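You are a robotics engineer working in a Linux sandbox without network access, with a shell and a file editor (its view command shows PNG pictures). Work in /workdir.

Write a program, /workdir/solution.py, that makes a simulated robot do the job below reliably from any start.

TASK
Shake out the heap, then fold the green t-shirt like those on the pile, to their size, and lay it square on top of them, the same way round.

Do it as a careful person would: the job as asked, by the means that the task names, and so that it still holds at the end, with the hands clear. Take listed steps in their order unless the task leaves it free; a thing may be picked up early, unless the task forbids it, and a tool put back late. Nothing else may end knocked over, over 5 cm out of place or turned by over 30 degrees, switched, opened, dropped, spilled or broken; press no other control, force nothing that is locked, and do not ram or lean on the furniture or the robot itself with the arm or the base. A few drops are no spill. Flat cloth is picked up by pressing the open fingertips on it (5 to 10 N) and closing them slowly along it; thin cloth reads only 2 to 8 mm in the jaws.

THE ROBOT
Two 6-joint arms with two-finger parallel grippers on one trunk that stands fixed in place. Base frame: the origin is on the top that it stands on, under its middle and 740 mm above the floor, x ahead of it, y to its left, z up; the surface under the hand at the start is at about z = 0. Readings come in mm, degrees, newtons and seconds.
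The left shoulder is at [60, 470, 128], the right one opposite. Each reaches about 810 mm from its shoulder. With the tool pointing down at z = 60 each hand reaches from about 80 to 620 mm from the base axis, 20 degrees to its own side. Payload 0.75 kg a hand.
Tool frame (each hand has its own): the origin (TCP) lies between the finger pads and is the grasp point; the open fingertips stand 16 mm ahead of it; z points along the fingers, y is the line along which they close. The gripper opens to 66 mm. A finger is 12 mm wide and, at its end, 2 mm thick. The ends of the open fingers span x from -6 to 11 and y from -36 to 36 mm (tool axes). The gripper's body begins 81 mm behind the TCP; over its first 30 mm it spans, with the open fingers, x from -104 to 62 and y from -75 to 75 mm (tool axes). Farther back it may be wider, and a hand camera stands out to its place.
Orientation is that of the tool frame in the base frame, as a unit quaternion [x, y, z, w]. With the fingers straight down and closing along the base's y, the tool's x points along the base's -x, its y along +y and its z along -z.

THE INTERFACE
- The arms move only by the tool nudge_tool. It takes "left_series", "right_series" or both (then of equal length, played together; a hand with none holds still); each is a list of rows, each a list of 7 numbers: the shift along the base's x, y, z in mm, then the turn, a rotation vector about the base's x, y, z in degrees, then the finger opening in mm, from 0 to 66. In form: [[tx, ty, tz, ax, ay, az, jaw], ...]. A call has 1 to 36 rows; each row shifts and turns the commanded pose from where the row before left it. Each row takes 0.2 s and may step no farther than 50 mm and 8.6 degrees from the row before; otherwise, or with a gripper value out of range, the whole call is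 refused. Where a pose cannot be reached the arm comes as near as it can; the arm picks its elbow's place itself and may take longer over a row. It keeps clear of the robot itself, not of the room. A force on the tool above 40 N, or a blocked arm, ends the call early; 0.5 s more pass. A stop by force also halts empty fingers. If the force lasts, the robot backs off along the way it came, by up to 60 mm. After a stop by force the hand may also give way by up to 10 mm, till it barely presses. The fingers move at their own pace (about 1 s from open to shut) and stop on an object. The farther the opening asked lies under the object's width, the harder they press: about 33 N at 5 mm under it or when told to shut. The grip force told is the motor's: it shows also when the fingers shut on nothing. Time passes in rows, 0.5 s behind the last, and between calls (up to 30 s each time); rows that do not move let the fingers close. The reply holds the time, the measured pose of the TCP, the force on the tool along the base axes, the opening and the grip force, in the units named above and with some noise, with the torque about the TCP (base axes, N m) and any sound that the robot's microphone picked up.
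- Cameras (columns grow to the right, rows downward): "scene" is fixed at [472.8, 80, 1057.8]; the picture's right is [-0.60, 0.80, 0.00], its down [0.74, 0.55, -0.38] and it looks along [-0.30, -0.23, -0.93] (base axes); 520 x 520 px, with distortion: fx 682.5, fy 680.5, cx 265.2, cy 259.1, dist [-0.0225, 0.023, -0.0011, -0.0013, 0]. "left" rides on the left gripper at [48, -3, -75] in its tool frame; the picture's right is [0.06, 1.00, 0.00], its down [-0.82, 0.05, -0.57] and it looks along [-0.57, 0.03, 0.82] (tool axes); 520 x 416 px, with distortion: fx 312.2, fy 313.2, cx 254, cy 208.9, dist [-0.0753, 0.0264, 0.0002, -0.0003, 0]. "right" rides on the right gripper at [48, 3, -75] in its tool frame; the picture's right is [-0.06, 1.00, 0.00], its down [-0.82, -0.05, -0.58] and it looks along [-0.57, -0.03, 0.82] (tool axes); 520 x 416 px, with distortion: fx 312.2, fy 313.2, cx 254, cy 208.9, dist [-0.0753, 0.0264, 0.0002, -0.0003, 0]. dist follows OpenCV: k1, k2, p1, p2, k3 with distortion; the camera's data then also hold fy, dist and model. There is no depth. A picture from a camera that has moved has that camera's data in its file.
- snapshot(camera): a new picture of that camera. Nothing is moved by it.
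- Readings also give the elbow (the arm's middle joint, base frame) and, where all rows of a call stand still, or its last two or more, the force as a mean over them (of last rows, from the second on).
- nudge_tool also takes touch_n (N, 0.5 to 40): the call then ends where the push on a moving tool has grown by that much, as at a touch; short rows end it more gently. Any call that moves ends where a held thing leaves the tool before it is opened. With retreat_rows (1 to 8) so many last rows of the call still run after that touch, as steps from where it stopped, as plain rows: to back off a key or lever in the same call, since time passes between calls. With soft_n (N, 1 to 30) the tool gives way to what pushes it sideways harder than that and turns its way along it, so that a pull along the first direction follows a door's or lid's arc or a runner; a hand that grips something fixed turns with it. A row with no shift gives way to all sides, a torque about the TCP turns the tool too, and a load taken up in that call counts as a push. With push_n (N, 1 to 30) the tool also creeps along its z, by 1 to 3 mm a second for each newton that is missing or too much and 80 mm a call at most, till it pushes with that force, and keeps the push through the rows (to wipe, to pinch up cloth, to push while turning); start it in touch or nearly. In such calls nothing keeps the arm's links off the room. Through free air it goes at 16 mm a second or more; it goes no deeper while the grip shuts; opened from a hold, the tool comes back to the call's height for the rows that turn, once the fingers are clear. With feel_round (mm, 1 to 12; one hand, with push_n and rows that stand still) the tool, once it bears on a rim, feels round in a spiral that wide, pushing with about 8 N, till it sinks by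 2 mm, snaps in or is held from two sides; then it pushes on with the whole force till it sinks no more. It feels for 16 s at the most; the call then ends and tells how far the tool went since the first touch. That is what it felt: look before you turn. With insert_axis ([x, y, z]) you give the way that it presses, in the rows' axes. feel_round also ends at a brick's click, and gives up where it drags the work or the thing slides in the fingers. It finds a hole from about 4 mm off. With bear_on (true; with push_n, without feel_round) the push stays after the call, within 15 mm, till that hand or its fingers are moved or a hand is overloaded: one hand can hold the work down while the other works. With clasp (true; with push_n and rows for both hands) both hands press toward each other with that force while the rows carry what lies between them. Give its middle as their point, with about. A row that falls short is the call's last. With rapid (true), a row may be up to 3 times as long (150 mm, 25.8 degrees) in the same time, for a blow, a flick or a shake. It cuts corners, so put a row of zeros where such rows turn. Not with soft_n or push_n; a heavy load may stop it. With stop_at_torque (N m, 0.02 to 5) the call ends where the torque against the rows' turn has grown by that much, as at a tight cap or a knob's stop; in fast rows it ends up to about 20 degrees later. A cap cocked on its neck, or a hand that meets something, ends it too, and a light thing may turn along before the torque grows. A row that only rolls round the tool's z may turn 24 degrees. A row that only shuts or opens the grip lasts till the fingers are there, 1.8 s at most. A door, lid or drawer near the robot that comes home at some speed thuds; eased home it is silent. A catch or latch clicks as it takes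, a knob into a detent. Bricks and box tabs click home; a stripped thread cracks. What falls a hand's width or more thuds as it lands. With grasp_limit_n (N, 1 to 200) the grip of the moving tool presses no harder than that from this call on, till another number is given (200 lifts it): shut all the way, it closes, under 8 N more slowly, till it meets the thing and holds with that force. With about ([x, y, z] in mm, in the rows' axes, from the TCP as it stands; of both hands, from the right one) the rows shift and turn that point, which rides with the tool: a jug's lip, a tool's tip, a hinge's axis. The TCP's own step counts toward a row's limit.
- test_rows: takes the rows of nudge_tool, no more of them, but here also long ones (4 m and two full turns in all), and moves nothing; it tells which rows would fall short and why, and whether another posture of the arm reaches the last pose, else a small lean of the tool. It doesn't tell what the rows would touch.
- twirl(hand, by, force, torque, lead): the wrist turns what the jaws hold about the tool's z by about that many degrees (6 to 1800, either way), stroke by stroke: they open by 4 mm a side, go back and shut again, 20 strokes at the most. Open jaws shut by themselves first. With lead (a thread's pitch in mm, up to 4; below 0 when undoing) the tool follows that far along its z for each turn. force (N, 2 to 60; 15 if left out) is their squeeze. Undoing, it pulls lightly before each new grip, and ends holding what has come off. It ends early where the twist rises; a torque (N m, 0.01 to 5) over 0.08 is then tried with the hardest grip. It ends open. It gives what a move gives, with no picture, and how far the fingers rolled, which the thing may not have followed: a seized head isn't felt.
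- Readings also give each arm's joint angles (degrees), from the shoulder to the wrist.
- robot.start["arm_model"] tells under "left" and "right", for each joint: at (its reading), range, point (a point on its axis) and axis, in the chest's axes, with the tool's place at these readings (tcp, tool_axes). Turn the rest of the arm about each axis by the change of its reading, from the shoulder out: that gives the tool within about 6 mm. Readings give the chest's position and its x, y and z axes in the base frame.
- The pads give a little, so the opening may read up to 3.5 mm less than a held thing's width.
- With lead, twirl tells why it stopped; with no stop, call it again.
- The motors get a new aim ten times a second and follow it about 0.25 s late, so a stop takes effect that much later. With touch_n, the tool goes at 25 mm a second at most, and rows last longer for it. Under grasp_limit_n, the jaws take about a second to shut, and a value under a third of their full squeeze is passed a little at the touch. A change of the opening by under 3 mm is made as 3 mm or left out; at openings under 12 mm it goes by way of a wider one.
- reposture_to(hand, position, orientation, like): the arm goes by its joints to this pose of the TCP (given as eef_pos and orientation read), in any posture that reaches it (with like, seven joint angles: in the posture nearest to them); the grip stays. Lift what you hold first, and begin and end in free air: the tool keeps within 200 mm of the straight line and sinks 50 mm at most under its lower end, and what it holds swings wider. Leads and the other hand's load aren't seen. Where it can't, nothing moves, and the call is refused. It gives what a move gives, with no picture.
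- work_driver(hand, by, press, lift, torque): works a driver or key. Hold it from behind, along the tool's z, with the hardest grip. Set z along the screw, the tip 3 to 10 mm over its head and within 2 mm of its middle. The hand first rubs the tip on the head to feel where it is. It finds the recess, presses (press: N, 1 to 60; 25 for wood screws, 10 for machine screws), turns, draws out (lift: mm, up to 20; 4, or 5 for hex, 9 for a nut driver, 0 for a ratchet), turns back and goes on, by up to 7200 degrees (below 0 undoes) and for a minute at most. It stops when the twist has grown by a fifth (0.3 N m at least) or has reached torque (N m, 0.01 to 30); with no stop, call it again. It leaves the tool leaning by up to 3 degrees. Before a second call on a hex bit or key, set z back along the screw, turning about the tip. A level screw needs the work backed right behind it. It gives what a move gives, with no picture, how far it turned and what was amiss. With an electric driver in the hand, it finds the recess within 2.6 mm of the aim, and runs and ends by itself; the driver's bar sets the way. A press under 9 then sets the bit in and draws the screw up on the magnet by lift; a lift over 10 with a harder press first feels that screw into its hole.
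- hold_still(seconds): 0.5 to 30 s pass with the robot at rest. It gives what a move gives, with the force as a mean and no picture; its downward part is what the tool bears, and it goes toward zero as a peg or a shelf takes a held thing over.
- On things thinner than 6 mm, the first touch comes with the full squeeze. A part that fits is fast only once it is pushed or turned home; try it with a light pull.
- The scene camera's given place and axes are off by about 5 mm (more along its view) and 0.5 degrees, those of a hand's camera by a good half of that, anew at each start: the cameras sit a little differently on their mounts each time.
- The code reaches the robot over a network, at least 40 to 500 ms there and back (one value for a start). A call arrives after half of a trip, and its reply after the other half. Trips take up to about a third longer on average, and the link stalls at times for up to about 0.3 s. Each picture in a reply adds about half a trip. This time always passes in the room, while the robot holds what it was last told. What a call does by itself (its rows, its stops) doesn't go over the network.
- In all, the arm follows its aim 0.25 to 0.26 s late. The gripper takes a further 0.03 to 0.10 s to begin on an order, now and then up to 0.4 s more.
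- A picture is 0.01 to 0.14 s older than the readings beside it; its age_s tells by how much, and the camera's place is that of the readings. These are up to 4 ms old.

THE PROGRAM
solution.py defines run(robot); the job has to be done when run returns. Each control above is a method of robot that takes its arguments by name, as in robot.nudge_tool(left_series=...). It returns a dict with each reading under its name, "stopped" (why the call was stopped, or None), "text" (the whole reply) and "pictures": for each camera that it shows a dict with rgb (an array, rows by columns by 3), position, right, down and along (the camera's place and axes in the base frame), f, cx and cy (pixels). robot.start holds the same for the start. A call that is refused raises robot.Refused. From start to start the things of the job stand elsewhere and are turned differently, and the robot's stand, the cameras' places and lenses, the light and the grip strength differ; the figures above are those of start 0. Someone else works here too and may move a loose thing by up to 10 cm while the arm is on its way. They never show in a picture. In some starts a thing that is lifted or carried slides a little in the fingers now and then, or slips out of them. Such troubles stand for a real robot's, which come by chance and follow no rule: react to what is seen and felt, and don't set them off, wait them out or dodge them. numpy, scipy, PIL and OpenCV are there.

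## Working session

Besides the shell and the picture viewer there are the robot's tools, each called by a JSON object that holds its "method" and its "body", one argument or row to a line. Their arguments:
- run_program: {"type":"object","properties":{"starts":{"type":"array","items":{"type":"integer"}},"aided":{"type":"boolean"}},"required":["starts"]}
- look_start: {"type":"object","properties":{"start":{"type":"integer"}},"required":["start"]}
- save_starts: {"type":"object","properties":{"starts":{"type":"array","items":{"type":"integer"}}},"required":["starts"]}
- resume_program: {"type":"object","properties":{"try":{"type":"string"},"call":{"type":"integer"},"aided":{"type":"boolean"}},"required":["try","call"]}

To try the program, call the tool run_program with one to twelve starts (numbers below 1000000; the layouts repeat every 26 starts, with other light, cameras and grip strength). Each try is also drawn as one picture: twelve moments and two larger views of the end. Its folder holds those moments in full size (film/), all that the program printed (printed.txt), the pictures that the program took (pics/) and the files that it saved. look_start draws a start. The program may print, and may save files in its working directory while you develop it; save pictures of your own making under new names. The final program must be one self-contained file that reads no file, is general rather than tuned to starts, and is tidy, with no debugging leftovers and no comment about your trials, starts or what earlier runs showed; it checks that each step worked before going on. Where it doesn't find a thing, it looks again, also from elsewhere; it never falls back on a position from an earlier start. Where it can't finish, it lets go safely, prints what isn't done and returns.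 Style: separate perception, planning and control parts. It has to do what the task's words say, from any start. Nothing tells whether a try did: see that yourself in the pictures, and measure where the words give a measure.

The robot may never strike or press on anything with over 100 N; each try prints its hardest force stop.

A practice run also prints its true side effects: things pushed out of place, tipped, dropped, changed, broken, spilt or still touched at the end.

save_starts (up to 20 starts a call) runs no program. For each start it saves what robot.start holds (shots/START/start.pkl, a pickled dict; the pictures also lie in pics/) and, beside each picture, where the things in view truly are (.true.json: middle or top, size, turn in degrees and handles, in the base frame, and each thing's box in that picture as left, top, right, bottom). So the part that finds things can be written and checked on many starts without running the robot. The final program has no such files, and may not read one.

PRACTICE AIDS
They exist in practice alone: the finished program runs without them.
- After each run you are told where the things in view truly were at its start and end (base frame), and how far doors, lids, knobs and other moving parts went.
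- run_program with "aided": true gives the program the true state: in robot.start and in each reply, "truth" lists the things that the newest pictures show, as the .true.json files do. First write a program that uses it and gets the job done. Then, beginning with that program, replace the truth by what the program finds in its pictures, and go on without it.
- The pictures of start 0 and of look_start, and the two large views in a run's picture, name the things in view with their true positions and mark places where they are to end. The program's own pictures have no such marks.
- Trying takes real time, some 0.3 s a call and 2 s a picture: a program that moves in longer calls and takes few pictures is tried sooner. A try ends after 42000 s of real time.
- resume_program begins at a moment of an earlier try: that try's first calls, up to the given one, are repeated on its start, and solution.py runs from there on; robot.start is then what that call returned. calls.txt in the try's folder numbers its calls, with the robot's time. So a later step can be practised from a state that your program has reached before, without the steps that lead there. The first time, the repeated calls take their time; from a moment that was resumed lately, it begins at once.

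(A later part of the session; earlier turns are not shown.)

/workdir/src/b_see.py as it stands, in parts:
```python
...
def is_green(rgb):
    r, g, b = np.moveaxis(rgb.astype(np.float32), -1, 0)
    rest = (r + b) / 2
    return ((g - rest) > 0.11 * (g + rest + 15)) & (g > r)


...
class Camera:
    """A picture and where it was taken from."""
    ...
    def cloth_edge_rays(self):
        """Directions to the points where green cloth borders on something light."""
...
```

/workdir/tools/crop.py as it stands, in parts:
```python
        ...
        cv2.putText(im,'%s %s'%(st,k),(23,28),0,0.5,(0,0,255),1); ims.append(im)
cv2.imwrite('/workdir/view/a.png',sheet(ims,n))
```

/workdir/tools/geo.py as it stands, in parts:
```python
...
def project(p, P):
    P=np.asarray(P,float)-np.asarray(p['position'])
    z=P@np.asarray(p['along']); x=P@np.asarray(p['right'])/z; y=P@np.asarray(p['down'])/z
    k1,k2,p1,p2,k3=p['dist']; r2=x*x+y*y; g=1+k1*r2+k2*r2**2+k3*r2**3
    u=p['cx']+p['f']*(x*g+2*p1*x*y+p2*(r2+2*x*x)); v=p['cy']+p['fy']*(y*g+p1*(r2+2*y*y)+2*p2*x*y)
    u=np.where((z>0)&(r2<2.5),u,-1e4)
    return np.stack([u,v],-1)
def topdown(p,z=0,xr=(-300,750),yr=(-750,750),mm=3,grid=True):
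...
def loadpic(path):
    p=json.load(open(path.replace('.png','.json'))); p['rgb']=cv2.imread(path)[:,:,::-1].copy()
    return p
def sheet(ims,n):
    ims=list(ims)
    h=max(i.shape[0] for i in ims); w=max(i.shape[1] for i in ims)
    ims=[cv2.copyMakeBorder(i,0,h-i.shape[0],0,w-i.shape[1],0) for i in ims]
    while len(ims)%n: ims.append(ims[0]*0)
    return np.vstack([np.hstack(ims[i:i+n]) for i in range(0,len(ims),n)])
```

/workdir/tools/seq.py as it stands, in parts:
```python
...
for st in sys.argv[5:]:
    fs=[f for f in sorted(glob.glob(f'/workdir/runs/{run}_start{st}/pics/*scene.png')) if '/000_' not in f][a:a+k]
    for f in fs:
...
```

{"method": "run_program", "body": {
  "starts": [3,4,5,6,9,10,12,14,16,18,20,22],
  "aided": true
}}

```text
start 3: the program ran to its end; ended at 101 s after 52 calls; force stops 0; side effects: none; picture: runs/014_start3/film.png
truly, at the start (base frame, mm): green t-shirt middle [308.0, -178.0, 32.0], its own corners (two of the hem, then the upper outer ends) [[387.0, -178.0, 1.0], [315.0, -182.0, 1.0], [265.0, -77.0, 1.0], [358.0, -258.0, 1.0]], the middle of its top edge [226.0, -151.0, 5.0], 21% lying open; folded green t-shirt middle [341.0, 308.0, 39.0], turned 98.0 degrees; folded green t-shirt middle [329.0, 297.0, 18.0], turned 96.0 degrees; pile board middle [336.0, 303.0, 4.0], turned 97.0 degrees
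truly, at the end (base frame, mm): green t-shirt middle [293.0, -86.0, 11.0], its own corners (two of the hem, then the upper outer ends) [[183.0, -203.0, 2.0], [146.0, -8.0, 1.0], [300.0, 109.0, 8.0], [337.0, -213.0, 19.0]], the middle of its top edge [474.0, -47.0, 3.0], 65% lying open; folded green t-shirt middle [341.0, 308.0, 39.0], turned 98.0 degrees; folded green t-shirt middle [329.0, 297.0, 18.0], turned 96.0 degrees; pile board middle [336.0, 303.0, 4.0], turned 97.0 degrees

start 4: the program ran to its end; ended at 91 s after 48 calls; force stops 0; side effects: none; picture: runs/014_start4/film.png
truly, at the start (base frame, mm): green t-shirt middle [176.0, -69.0, 32.0], its own corners (two of the hem, then the upper outer ends) [[249.0, -99.0, 1.0], [181.0, -75.0, 1.0], [175.0, 42.0, 1.0], [192.0, -162.0, 1.0]], the middle of its top edge [111.0, -11.0, 5.0], 20% lying open; folded green t-shirt middle [312.0, 275.0, 39.0], turned 109.0 degrees; folded green t-shirt middle [303.0, 267.0, 18.0], turned 106.0 degrees; pile board middle [308.0, 269.0, 4.0], turned 107.0 degrees
truly, at the end (base frame, mm): green t-shirt middle [251.0, -82.0, 8.0], its own corners (two of the hem, then the upper outer ends) [[394.0, -244.0, 4.0], [397.0, 66.0, 2.0], [188.0, 140.0, 4.0], [213.0, -298.0, 14.0]], the middle of its top edge [154.0, -52.0, 2.0], 58% lying open; folded green t-shirt middle [325.0, 291.0, 39.0], turned 113.0 degrees; folded green t-shirt middle [314.0, 278.0, 18.0], turned 109.0 degrees; pile board middle [308.0, 269.0, 4.0], turned 107.0 degrees
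Not done: stopped in row 4 (right hand): the held thing left the tool; the commanded pose is now the measured one

start 5: the program ran to its end; ended at 101 s after 57 calls; force stops 0; side effects: none; picture: runs/014_start5/film.png
truly, at the start (base frame, mm): green t-shirt middle [268.0, -141.0, 32.0], its own corners (two of the hem, then the upper outer ends) [[340.0, -175.0, 1.0], [272.0, -148.0, 1.0], [271.0, -31.0, 1.0], [279.0, -235.0, 1.0]], the middle of its top edge [205.0, -82.0, 5.0], 20% lying open; folded green t-shirt middle [319.0, 275.0, 39.0], turned 80.0 degrees; folded green t-shirt middle [309.0, 278.0, 18.0], turned 77.0 degrees; pile board middle [313.0, 271.0, 4.0], turned 78.0 degrees
truly, at the end (base frame, mm): green t-shirt middle [285.0, -79.0, 10.0], its own corners (two of the hem, then the upper outer ends) [[196.0, -185.0, 10.0], [193.0, -14.0, 4.0], [346.0, 73.0, 16.0], [341.0, -250.0, 12.0]], the middle of its top edge [449.0, -34.0, 2.0], 62% lying open; folded green t-shirt middle [319.0, 275.0, 39.0], turned 80.0 degrees; folded green t-shirt middle [309.0, 278.0, 18.0], turned 77.0 degrees; pile board middle [313.0, 271.0, 4.0], turned 78.0 degrees

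start 6: the program ran to its end; ended at 76 s after 40 calls; force stops 0; side effects: none; picture: runs/014_start6/film.png
truly, at the start (base frame, mm): green t-shirt middle [230.0, -170.0, 32.0], its own corners (two of the hem, then the upper outer ends) [[309.0, -176.0, 1.0], [237.0, -175.0, 1.0], [195.0, -66.0, 1.0], [274.0, -254.0, 1.0]], the middle of its top edge [150.0, -136.0, 5.0], 21% lying open; folded green t-shirt middle [288.0, 268.0, 39.0], turned 112.0 degrees; folded green t-shirt middle [280.0, 257.0, 18.0], turned 109.0 degrees; pile board middle [285.0, 261.0, 4.0], turned 110.0 degrees
truly, at the end (base frame, mm): green t-shirt middle [261.0, -101.0, 9.0], its own corners (two of the hem, then the upper outer ends) [[409.0, -257.0, 2.0], [407.0, 48.0, 4.0], [252.0, 134.0, 14.0], [239.0, -330.0, 1.0]], the middle of its top edge [155.0, -93.0, 2.0], 58% lying open; folded green t-shirt middle [291.0, 287.0, 39.0], turned 114.0 degrees; folded green t-shirt middle [284.0, 269.0, 18.0], turned 112.0 degrees; pile board middle [285.0, 261.0, 4.0], turned 110.0 degrees
Not done: the cloth is not where it was seen

start 9: the program ran to its end; ended at 72 s after 36 calls; force stops 0; side effects: none; picture: runs/014_start9/film.png
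truly, at the start (base frame, mm): green t-shirt middle [86.0, -184.0, 32.0], its own corners (two of the hem, then the upper outer ends) [[165.0, -178.0, 1.0], [92.0, -187.0, 1.0], [34.0, -86.0, 1.0], [142.0, -260.0, 1.0]], the middle of its top edge [1.0, -163.0, 5.0], 20% lying open; folded green t-shirt middle [329.0, 292.0, 39.0], turned 85.0 degrees; folded green t-shirt middle [318.0, 290.0, 18.0], turned 82.0 degrees; pile board middle [323.0, 288.0, 4.0], turned 83.0 degrees
truly, at the end (base frame, mm): green t-shirt middle [311.0, -238.0, 12.0], its own corners (two of the hem, then the upper outer ends) [[449.0, -359.0, -63.0], [483.0, -61.0, 9.0], [295.0, -130.0, 20.0], [190.0, -347.0, 1.0]], the middle of its top edge [275.0, -220.0, 2.0], 46% lying open; folded green t-shirt middle [329.0, 292.0, 39.0], turned 85.0 degrees; folded green t-shirt middle [318.0, 290.0, 18.0], turned 82.0 degrees; pile board middle [323.0, 288.0, 4.0], turned 83.0 degrees
Not done: stopped in row 17 (left hand): the held thing left the tool; the commanded pose is now the measured one

start 10: the program ran to its end; ended at 92 s after 53 calls; force stops 0; side effects: none; picture: runs/014_start10/film.png
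truly, at the start (base frame, mm): green t-shirt middle [233.0, -76.0, 32.0], its own corners (two of the hem, then the upper outer ends) [[312.0, -89.0, 1.0], [239.0, -81.0, 1.0], [207.0, 31.0, 1.0], [270.0, -163.0, 1.0]], the middle of its top edge [157.0, -36.0, 5.0], 20% lying open; folded green t-shirt middle [346.0, 314.0, 39.0], turned 88.0 degrees; folded green t-shirt middle [334.0, 309.0, 18.0], turned 85.0 degrees; pile board middle [341.0, 309.0, 4.0], turned 87.0 degrees
truly, at the end (base frame, mm): green t-shirt middle [327.0, -82.0, 8.0], its own corners (two of the hem, then the upper outer ends) [[235.0, -248.0, 2.0], [99.0, -45.0, 13.0], [329.0, 131.0, 16.0], [394.0, -270.0, 4.0]], the middle of its top edge [453.0, -37.0, 7.0], 71% lying open; folded green t-shirt middle [346.0, 314.0, 39.0], turned 88.0 degrees; folded green t-shirt middle [334.0, 309.0, 18.0], turned 85.0 degrees; pile board middle [341.0, 310.0, 4.0], turned 86.0 degrees

start 12: the program ran to its end; ended at 66 s after 33 calls; force stops 0; side effects: none; picture: runs/014_start12/film.png
truly, at the start (base frame, mm): green t-shirt middle [187.0, -74.0, 32.0], its own corners (two of the hem, then the upper outer ends) [[266.0, -73.0, 1.0], [193.0, -78.0, 1.0], [142.0, 27.0, 1.0], [238.0, -153.0, 1.0]], the middle of its top edge [104.0, -48.0, 5.0], 21% lying open; folded green t-shirt middle [347.0, 259.0, 39.0], turned 83.0 degrees; folded green t-shirt middle [337.0, 263.0, 18.0], turned 80.0 degrees; pile board middle [341.0, 255.0, 4.0], turned 82.0 degrees
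truly, at the end (base frame, mm): green t-shirt middle [256.0, -175.0, 10.0], its own corners (two of the hem, then the upper outer ends) [[372.0, -315.0, 2.0], [361.0, -7.0, 13.0], [270.0, 28.0, 4.0], [237.0, -352.0, 5.0]], the middle of its top edge [157.0, -162.0, 2.0], 47% lying open; folded green t-shirt middle [347.0, 259.0, 39.0], turned 83.0 degrees; folded green t-shirt middle [337.0, 263.0, 18.0], turned 80.0 degrees; pile board middle [341.0, 255.0, 4.0], turned 82.0 degrees
Not done: the shirt lies out of reach

start 14: the program ran to its end; ended at 151 s after 90 calls; force stops 0; side effects: none; picture: runs/014_start14/film.png
truly, at the start (base frame, mm): green t-shirt middle [297.0, -177.0, 32.0], its own corners (two of the hem, then the upper outer ends) [[371.0, -205.0, 1.0], [302.0, -183.0, 1.0], [292.0, -67.0, 1.0], [316.0, -270.0, 1.0]], the middle of its top edge [230.0, -122.0, 5.0], 21% lying open; folded green t-shirt middle [329.0, 338.0, 39.0], turned 113.0 degrees; folded green t-shirt middle [322.0, 331.0, 18.0], turned 111.0 degrees; pile board middle [326.0, 332.0, 4.0], turned 112.0 degrees
truly, at the end (base frame, mm): green t-shirt middle [295.0, -82.0, 8.0], its own corners (two of the hem, then the upper outer ends) [[124.0, -231.0, 11.0], [167.0, 87.0, 2.0], [371.0, 152.0, 4.0], [266.0, -294.0, 14.0]], the middle of its top edge [408.0, -95.0, 2.0], 58% lying open; folded green t-shirt middle [329.0, 338.0, 39.0], turned 113.0 degrees; folded green t-shirt middle [322.0, 331.0, 18.0], turned 111.0 degrees; pile board middle [326.0, 332.0, 4.0], turned 112.0 degrees
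Not done: stopped in row 5 (left hand): the held thing left the tool; the commanded pose is now the measured one

start 16: the program ran to its end; ended at 52 s after 30 calls; force stops 0; side effects: none; picture: runs/014_start16/film.png
truly, at the start (base frame, mm): green t-shirt middle [183.0, -42.0, 32.0], its own corners (two of the hem, then the upper outer ends) [[262.0, -52.0, 1.0], [189.0, -47.0, 1.0], [152.0, 63.0, 1.0], [224.0, -128.0, 1.0]], the middle of its top edge [105.0, -5.0, 5.0], 21% lying open; folded green t-shirt middle [322.0, 291.0, 39.0], turned 105.0 degrees; folded green t-shirt middle [312.0, 280.0, 18.0], turned 102.0 degrees; pile board middle [318.0, 285.0, 4.0], turned 103.0 degrees
truly, at the end (base frame, mm): green t-shirt middle [292.0, 132.0, 38.0], its own corners (two of the hem, then the upper outer ends) [[306.0, 63.0, 3.0], [377.0, 167.0, 4.0], [283.0, 162.0, 94.0], [300.0, 83.0, 8.0]], the middle of its top edge [272.0, 128.0, 41.0], 13% lying open; folded green t-shirt middle [322.0, 291.0, 39.0], turned 105.0 degrees; folded green t-shirt middle [312.0, 280.0, 18.0], turned 102.0 degrees; pile board middle [318.0, 285.0, 4.0], turned 103.0 degrees
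Not done: stopped in row 1 (right hand): the held thing left the tool; the commanded pose is now the measured one

start 18: the program ran to its end; ended at 24 s after 16 calls; force stops 0; side effects: none; picture: runs/014_start18/film.png
truly, at the start (base frame, mm): green t-shirt middle [220.0, -56.0, 32.0], its own corners (two of the hem, then the upper outer ends) [[296.0, -80.0, 1.0], [225.0, -62.0, 1.0], [209.0, 54.0, 1.0], [244.0, -147.0, 1.0]], the middle of its top edge [150.0, -5.0, 5.0], 21% lying open; folded green t-shirt middle [316.0, 279.0, 39.0], turned 106.0 degrees; folded green t-shirt middle [307.0, 270.0, 18.0], turned 103.0 degrees; pile board middle [312.0, 273.0, 4.0], turned 105.0 degrees
truly, at the end (base frame, mm): green t-shirt middle [220.0, -56.0, 32.0], its own corners (two of the hem, then the upper outer ends) [[296.0, -80.0, 1.0], [225.0, -62.0, 1.0], [209.0, 54.0, 1.0], [244.0, -147.0, 1.0]], the middle of its top edge [150.0, -5.0, 5.0], 21% lying open; folded green t-shirt middle [316.0, 279.0, 39.0], turned 106.0 degrees; folded green t-shirt middle [307.0, 270.0, 18.0], turned 103.0 degrees; pile board middle [312.0, 273.0, 4.0], turned 105.0 degrees
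Not done: the cloth is not where it was seen

start 20: the program ran to its end; ended at 135 s after 88 calls; force stops 0; side effects: none; picture: runs/014_start20/film.png
truly, at the start (base frame, mm): green t-shirt middle [199.0, -159.0, 32.0], its own corners (two of the hem, then the upper outer ends) [[278.0, -156.0, 1.0], [206.0, -163.0, 1.0], [152.0, -60.0, 1.0], [252.0, -237.0, 1.0]], the middle of its top edge [116.0, -135.0, 5.0], 21% lying open; folded green t-shirt middle [341.0, 348.0, 39.0], turned 108.0 degrees; folded green t-shirt middle [332.0, 335.0, 18.0], turned 105.0 degrees; pile board middle [337.0, 342.0, 4.0], turned 107.0 degrees
truly, at the end (base frame, mm): green t-shirt middle [177.0, -32.0, 9.0], its own corners (two of the hem, then the upper outer ends) [[47.0, -221.0, 8.0], [70.0, 80.0, 2.0], [210.0, 214.0, 7.0], [131.0, -165.0, 26.0]], the middle of its top edge [286.0, -7.0, 2.0], 51% lying open; folded green t-shirt middle [341.0, 348.0, 39.0], turned 108.0 degrees; folded green t-shirt middle [332.0, 335.0, 18.0], turned 105.0 degrees; pile board middle [337.0, 342.0, 4.0], turned 107.0 degrees

start 22: the program ran to its end; ended at 172 s after 88 calls; force stops 0; side effects: none; picture: runs/014_start22/film.png
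truly, at the start (base frame, mm): green t-shirt middle [232.0, -160.0, 32.0], its own corners (two of the hem, then the upper outer ends) [[311.0, -158.0, 1.0], [238.0, -164.0, 1.0], [185.0, -60.0, 1.0], [284.0, -239.0, 1.0]], the middle of its top edge [148.0, -135.0, 5.0], 20% lying open; folded green t-shirt middle [408.0, 308.0, 39.0], turned 87.0 degrees; folded green t-shirt middle [398.0, 305.0, 18.0], turned 84.0 degrees; pile board middle [402.0, 304.0, 4.0], turned 85.0 degrees
truly, at the end (base frame, mm): green t-shirt middle [189.0, -45.0, 8.0], its own corners (two of the hem, then the upper outer ends) [[52.0, -221.0, 6.0], [54.0, 97.0, 2.0], [185.0, 193.0, 2.0], [184.0, -141.0, 33.0]], the middle of its top edge [302.0, -21.0, 2.0], 55% lying open; folded green t-shirt middle [408.0, 308.0, 39.0], turned 87.0 degrees; folded green t-shirt middle [398.0, 305.0, 18.0], turned 84.0 degrees; pile board middle [402.0, 304.0, 4.0], turned 85.0 degrees
```

```bash
cd /workdir && cat > tools/all.py <<'EOF'
"""all.py N mm run first starts...: the looks (scene pictures) of each start from the first on, packed"""
import sys,glob
from geo import *
n=int(sys.argv[1]); mm=float(sys.argv[2]); run=sys.argv[3]; sl=slice(*[int(x) if x else None for x in sys.argv[4].split(':')]); ims=[]
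for st in sys.argv[5:]:
    prev=None
    for f in sorted(glob.glob(f'/workdir/runs/{run}_start{st}/pics/*scene.png'))[sl]:
        im=topdown(loadpic(f),z=4,xr=(20,560),yr=(-200,350) if int(st)%26 in(1,7,8,15,19,21) else (-360,190),mm=mm,grid=False)
        g=im[...,1].astype(int)>im[...,2]*1.2
        if prev is not None and (g^prev).mean()<.004: continue
        prev=g; cv2.putText(im,'%s %s'%(st,f.split('/')[-1][:3]),(3,14),0,0.5,(0,0,255),1); ims.append(im)
cv2.imwrite('/workdir/view/a.png',sheet(ims,n))
EOF
cd tools; python3 all.py 6 2.3 014 3: 3 4 5 6 9 10 12 14 20 22; cd ..; for s in 3 16; do echo == $s; grep '^carry\|^shake\|^pinch\|SETB\|offset' runs/014_start$s/log.txt | cut -c1-150 | head -16; done; grep offset runs/014_start{18,6}/log.txt
```

```text
== 3
  offset #11 [266, -86] [-4, -9] agree 0.94
  offset #12 [362, -265] [0, 4] agree 0.83
pinch #17 t37.4 w157 | l [270,-81,1] c[270,-77,1,-97,0,11] F[1,-2,10] w3.8 | r [365,-266,1] c[362,-269,1,-60,0,-11] F[0,0,9] w3.8
carry #18 t40.3 w197 | l [292,113,379] c[291,121,395,-90,12,22] F[1,0,-4] w3.5 | r [296,-239,383] c[290,-241,395,-90,0,-22] F[0,-2,-4] w3.5
carry #19 t41.2 w208 | l [291,122,385] c[291,130,395,-90,12,22] F[4,-6,7] w3.5 | r [295,-244,388] c[290,-250,395,-90,0,-22] F[4,4,4] w3.5
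carry #20 t42.2 w221 | l [293,131,385] c[291,139,395,-90,12,22] F[3,-6,6] w3.5 | r [295,-254,388] c[290,-259,395,-90,0,-22] F[4,4,4] w3.5
carry #21 t43.1 w233 | l [293,140,385] c[291,148,395,-90,12,22] F[4,-6,6] w3.5 | r [294,-263,388] c[290,-268,395,-90,0,-22] F[4,4,4] w3.5
carry #22 t44.1 w246 | l [293,150,386] c[291,157,395,-90,12,22] F[4,-6,5] w3.5 | r [294,-272,388] c[290,-277,395,-90,0,-22] F[4,3,6] w3.5
carry #23 t45.0 w258 | l [294,158,386] c[291,166,395,-90,12,22] F[4,-6,5] w3.5 | r [294,-281,389] c[290,-286,395,-90,0,-22] F[5,3,5] w3.5
carry #24 t46.0 w269 | l [294,167,387] c[291,175,395,-90,12,22] F[3,-5,5] w3.5 | r [293,-291,388] c[290,-295,395,-90,0,-22] F[4,3,6] w3.5
shake #25 t48.5 w299 | l [287,171,386] c[291,175,395,-90,12,22] F[-3,3,-6] w3.5 | r [288,-293,383] c[290,-295,395,-90,0,-22] F[-4,-2,-5] w3.5
carry #26 t49.5 w311 | l [290,175,385] c[291,184,395,-90,12,22] F[3,-6,5] w3.5 | r [289,-298,383] c[290,-304,395,-90,0,-22] F[-1,2,-2] w3.5
carry #27 t55.7 w384 | l [249,183,10] c[255,184,14,-90,0,0] F[-4,3,6] w3.5 | r [246,-305,10] c[255,-304,14,-90,-12,-22] F[-5,-1,1] w3.5
  offset #34 [172, 7] [2, -9] agree 1.00
  offset #35 [186, -143] [0, -6] agree 0.99
pinch #39 t76.5 w520 | l [175,11,1] c[170,16,1,55,0,-11] F[1,0,9] w2.1 | r [189,-135,6] c[186,-137,6,125,0,11] F[2,1,11] w2.4
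== 16
  offset #11 [163, 49] [12, -6] agree 0.86
  offset #12 [237, -126] [9, -9] agree 0.91
pinch #17 t31.8 w203 | l [151,53,0] c[151,54,0,-103,0,11] F[-1,3,9] w3.8 | r [231,-114,4] c[228,-117,4,-67,0,-11] F[1,0,9] w4.8
carry #18 t34.9 w260 | l [288,96,382] c[288,102,395,-90,12,22] F[-2,3,-5] w3.4 | r [291,-254,384] c[289,-257,395,-90,-24,-44] F[-5,-1,-5] w3.8
carry #19 t35.8 w272 | l [291,103,383] c[288,111,395,-90,12,22] F[3,-8,7] w3.4 | r [292,-261,385] c[289,-266,395,-90,-24,-44] F[-1,1,-2] w3.8
carry #20 t36.9 w286 | l [290,112,384] c[288,120,395,-90,12,22] F[4,-8,7] w3.4 | r [293,-271,386] c[289,-275,395,-90,-24,-44] F[6,2,3] w3.8
carry #21 t38.0 w299 | l [290,121,384] c[288,129,395,-90,12,22] F[5,-7,6] w3.4 | r [293,-279,387] c[289,-284,395,-90,-24,-44] F[5,3,3] w3.8
carry #22 t38.9 w310 | l [290,129,385] c[288,138,395,-90,12,22] F[4,-8,7] w3.4 | r [293,-288,387] c[289,-293,395,-90,-24,-44] F[5,4,4] w3.8
carry #23 t39.8 w322 | l [288,137,384] c[288,147,395,-90,12,22] F[4,-9,6] w3.1 | r [292,-296,387] c[289,-302,395,-90,-24,-44] F[5,4,4] w3.8
SETBACK in play : stopped in row 1 (right hand): the held thing left the tool; the commanded pose is now the measured one
runs/014_start18/log.txt:  offset #11 [214, 54] [6, 3] agree 0.99
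runs/014_start18/log.txt:  offset #12 [253, -143] [6, 8] agree 0.27
runs/014_start18/log.txt:SETBACK in offset : the cloth is not where it was seen
runs/014_start6/log.txt:  offset #11 [201, -75] [4, -12] agree 0.90
runs/014_start6/log.txt:  offset #12 [284, -258] [3, -4] agree 0.73
runs/014_start6/log.txt:  offset #35 [181, -7] [10, -4] agree 0.85
runs/014_start6/log.txt:  offset #36 [193, -207] [0, 0] agree 0.00
runs/014_start6/log.txt:SETBACK in offset : the cloth is not where it was seen
```

View /workdir/view/a.png

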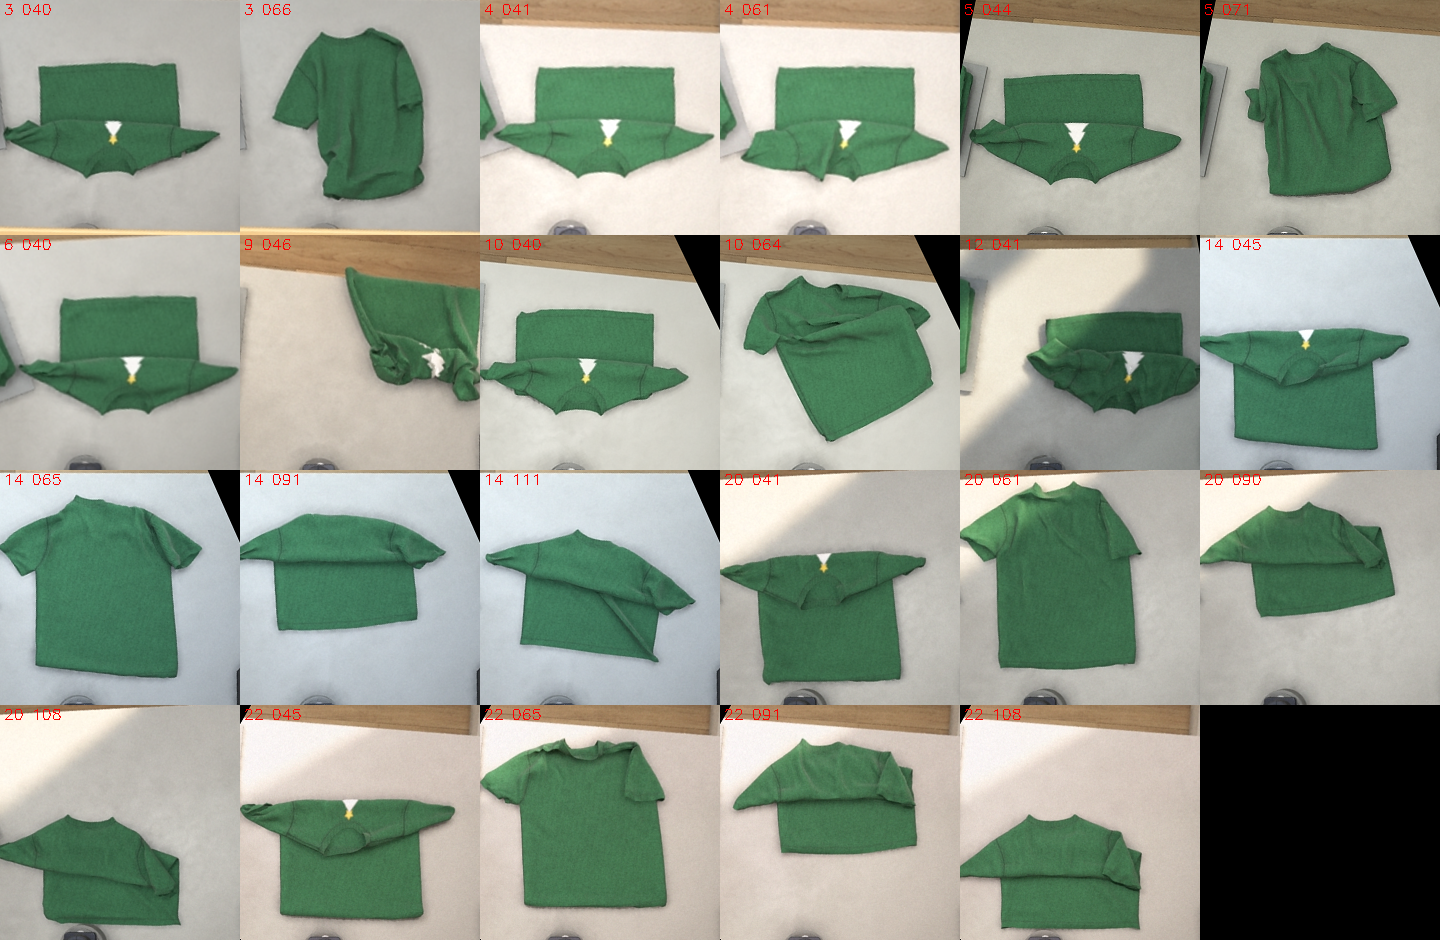

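```bash
cd /workdir
cat > tools/toff.py <<'EOF'
"""toff.py run start:call ...: hand picture with green mask and edge points"""
from tsee import *
ims=[]
for a in sys.argv[1:]:
  for f in sorted(glob.glob('/workdir/runs/'+a)):
    c=Camera(loadpic(f),True); im=np.ascontiguousarray(c.rgb[:,:,::-1]); r=c.cloth_edge_rays()
    from geo import project
    g=is_green(cv2.GaussianBlur(c.rgb,(0,0),1.2)).astype(np.uint8); cv2.drawContours(im,cv2.findContours(g,1,1)[0],-1,(255,0,0),1)
    if len(r):
        for u in project(loadpic(f),c.position+100*r): cv2.circle(im,tuple(np.round(u).astype(int).tolist()),2,(0,0,255),-1)
    cv2.putText(im,f.split('/')[3][4:]+' '+f.split('/')[-1][:-4],(3,14),0,0.5,(0,0,255),1); ims.append(cv2.resize(im,None,fx=.7,fy=.7,interpolation=3))
cv2.imwrite('/workdir/view/a.png',sheet(ims,4))
EOF
cd tools; python3 toff.py '014_start18/pics/01*_[lr]*.png' '014_start6/pics/0[1-4]*_[lr]*.png' '014_start20/pics/04*_[lr]*.png'; grep -h 'offset' ../runs/014_*/log.txt | awk '{print $NF}' | sort -n | tr '\n' ' '; grep -h '^pinch\|shut' ../runs/014_start{14,20,22,4}/log.txt | cut -c1-160
```

```text
0.00 seen seen 0.27 0.44 0.50 0.51 0.60 0.65 0.69 0.71 0.72 0.73 0.77 0.80 0.83 0.85 0.86 0.87 0.88 0.90 0.90 0.91 0.92 0.92 0.93 0.94 0.94 0.94 0.95 0.97 0.97 0.97 0.99 0.99 0.99 1.00 1.00 1.00 1.00 1.00 1.00 1.00 1.00 1.00 1.00 1.00 1.00 pinch #21 t44.5 w180 | l [288,-70,3] c[285,-70,4,-114,0,11] F[-2,6,9] w3.1 | r [325,-268,2] c[324,-269,1,-80,0,-11] F[1,-1,10] w3.2
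pinch #45 t80.2 w505 | l [247,11,6] c[245,9,6,-89,0,11] F[0,5,8] w2.2 | r [247,-125,3] c[247,-123,4,-89,0,-33] F[-3,-5,9] w1.5
pinch #59 t104.3 w737 | l [383,158,4] c[382,156,5,-92,0,11] F[-1,4,8] w3.9 | r [385,-266,2] c[386,-268,2,97,0,11] F[-2,-1,9] w3.9
pinch #82 t140.1 w1048 | l [214,65,3] c[215,66,3,-45,0,0] F[0,1,9] w2.7 | r [245,-203,2] c[246,-204,2,45,0,0] F[1,0,10] w2.9
pinch #19 t32.4 w188 | l [157,-75,-2] c[156,-77,-2,-94,0,11] F[-1,4,9] w3.4 | r [254,-238,0] c[253,-240,0,-58,0,-11] F[0,0,10] w4.1
pinch #43 t68.0 w545 | l [258,16,1] c[260,12,2,-102,0,11] F[-3,4,10] w2.9 | r [268,-117,0] c[267,-115,1,-87,0,-33] F[-2,-4,10] w2.0
pinch #57 t88.2 w695 | l [409,177,1] c[416,176,2,-88,0,11] F[-6,4,10] w2.9 | r [373,-195,0] c[374,-194,1,72,0,11] F[-1,-2,10] w4.2
pinch #81 t126.1 w1026 | l [238,41,-1] c[245,41,-1,-45,0,0] F[-1,0,9] w3.2 | r [291,-236,1] c[295,-237,1,45,0,0] F[-3,0,8] w3.4
pinch #22 t44.6 w205 | l [193,-58,0] c[193,-60,1,-94,0,11] F[-1,6,8] w3.1 | r [293,-234,2] c[292,-234,2,-59,0,-11] F[3,1,9] w3.4
pinch #45 t90.2 w637 | l [262,21,4] c[262,20,4,-88,0,11] F[-1,5,9] w3.1 | r [268,-137,4] c[267,-134,6,-88,0,-33] F[-1,-4,9] w3.9
pinch #59 t119.1 w868 | l [390,172,1] c[393,174,1,-89,0,0] F[1,0,9] w3.6 | r [361,-207,4] c[357,-207,4,85,0,11] F[0,-2,9] w2.8
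pinch #82 t162.0 w1186 | l [253,38,2] c[256,40,2,-45,0,0] F[0,1,9] w2.2 | r [260,-235,2] c[260,-237,2,45,0,0] F[0,1,9] w3.6
pinch #18 t37.2 w200 | l [168,26,2] c[168,27,2,-115,0,11] F[0,0,9] w3.6 | r [196,-164,3] c[196,-161,3,-81,0,-11] F[-1,-3,9] w4.2
pinch #40 t78.9 w607 | r [179,-169,2] c[178,-171,2,20,0,0] F[0,2,10] w5.2 | l [162,-31,1] c[161,-27,1,-35,0,11] F[-1,3,9] w2.1
```

View /workdir/view/a.png

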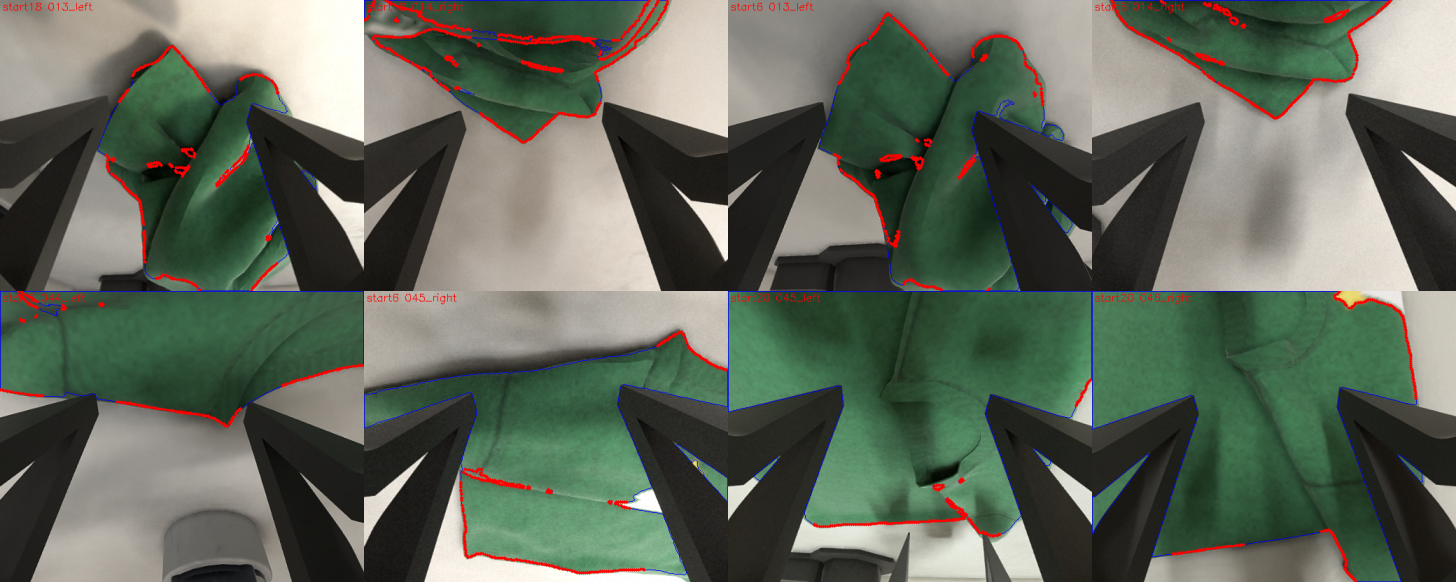

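```bash
cd /workdir && wc -l src/*.py tools/*.py && cat src/a_base.py
```

```text
   91 src/a_base.py
  351 src/b_see.py
  269 src/c_plan.py
  163 src/c_ways.py
  156 src/d_move.py
   68 src/dev.py
  257 src/e_task.py
   33 src/exp.py
   12 tools/all.py
   11 tools/build.py
   11 tools/crop.py
   14 tools/ends.py
   84 tools/fake.py
   17 tools/fake2.py
   29 tools/geo.py
   10 tools/hand.py
   11 tools/make.py
    7 tools/o2.py
   19 tools/overview.py
    8 tools/pics.py
   11 tools/seq.py
   11 tools/theap.py
   12 tools/toff.py
   13 tools/tops.py
   26 tools/tsee.py
 1694 total
"""Shakes out a t-shirt, folds it like those on the pile and lays it on top of them.

Lengths are in mm and angles in degrees, in the robot's base frame.
"""
import itertools
from contextlib import suppress
from dataclasses import dataclass, replace

import cv2
import numpy as np
from scipy.ndimage import map_coordinates
from scipy.optimize import least_squares, minimize
from scipy.spatial.transform import Rotation

HANDS = ("left", "right")
SIDE = {"left": 1, "right": -1}

# The flat shirt, as (distance from the hem, distance from the centre line).
HEM_CORNER = (0, 157)
ARMPIT = (260, 160)
SLEEVE_TIP = (317, 235)
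COLLAR_TIP = (430, 55)
HALF_PATTERN = [HEM_CORNER, ARMPIT, (257, 188), SLEEVE_TIP, (388, 125), (410, 80), COLLAR_TIP, (419, 25)]
PATTERN = np.array(HALF_PATTERN + [(a, -b) for a, b in HALF_PATTERN[::-1]], float)
STAR = (345, 0)
PILE_TOP = 50.0


class Setback(Exception):
    """A step did not work; the job goes on from a new look."""


class GiveUp(Exception):
    """The job cannot be finished."""


# ----------------------------------------------------------------------------- geometry

def norm(v):
    return np.linalg.norm(v, axis=-1)


def unit(v):
    return np.asarray(v, float) / max(norm(v), 1e-9)


def direction(angle):
    return np.stack([np.cos(np.radians(angle)), np.sin(np.radians(angle))], -1)


def heading(v):
    return np.degrees(np.arctan2(v[1], v[0]))


def wrap(angle):
    return (angle + 180) % 360 - 180


def at(xy, z):
    """Points on the table's plan, given a height."""
    xy = np.asarray(xy, float)[..., :2]
    return np.concatenate([xy, np.broadcast_to(z, xy.shape[:-1])[..., None]], -1)


class Frame:
    """Plane coordinates: along an axis, and to the left of it."""

    def __init__(self, origin, angle):
        self.origin, self.angle = np.asarray(origin, float), float(angle)
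        self.along, self.across = self.axes = direction(np.array([angle, angle + 90]))

    def world(self, local):
        return self.origin + np.asarray(local, float) @ self.axes

    def local(self, world):
        return (np.asarray(world, float) - self.origin) @ self.axes.T



class Box(Frame):
    """The smallest rectangle round some points; its axis is the one nearest to the given angle."""

    def __init__(self, points, angle):
        found = cv2.minAreaRect(np.asarray(points, np.float32))[2]
        super().__init__((0, 0), angle + (found - angle + 45) % 90 - 45)
        local = self.local(points)
        self.origin, self.size = self.world((local.min(0) + local.max(0)) / 2), np.ptp(local, axis=0)

    def corners(self, margin=0):
        return self.world(np.array([(1, 1), (-1, 1), (-1, -1), (1, -1)]) * (self.size / 2 + margin))
```

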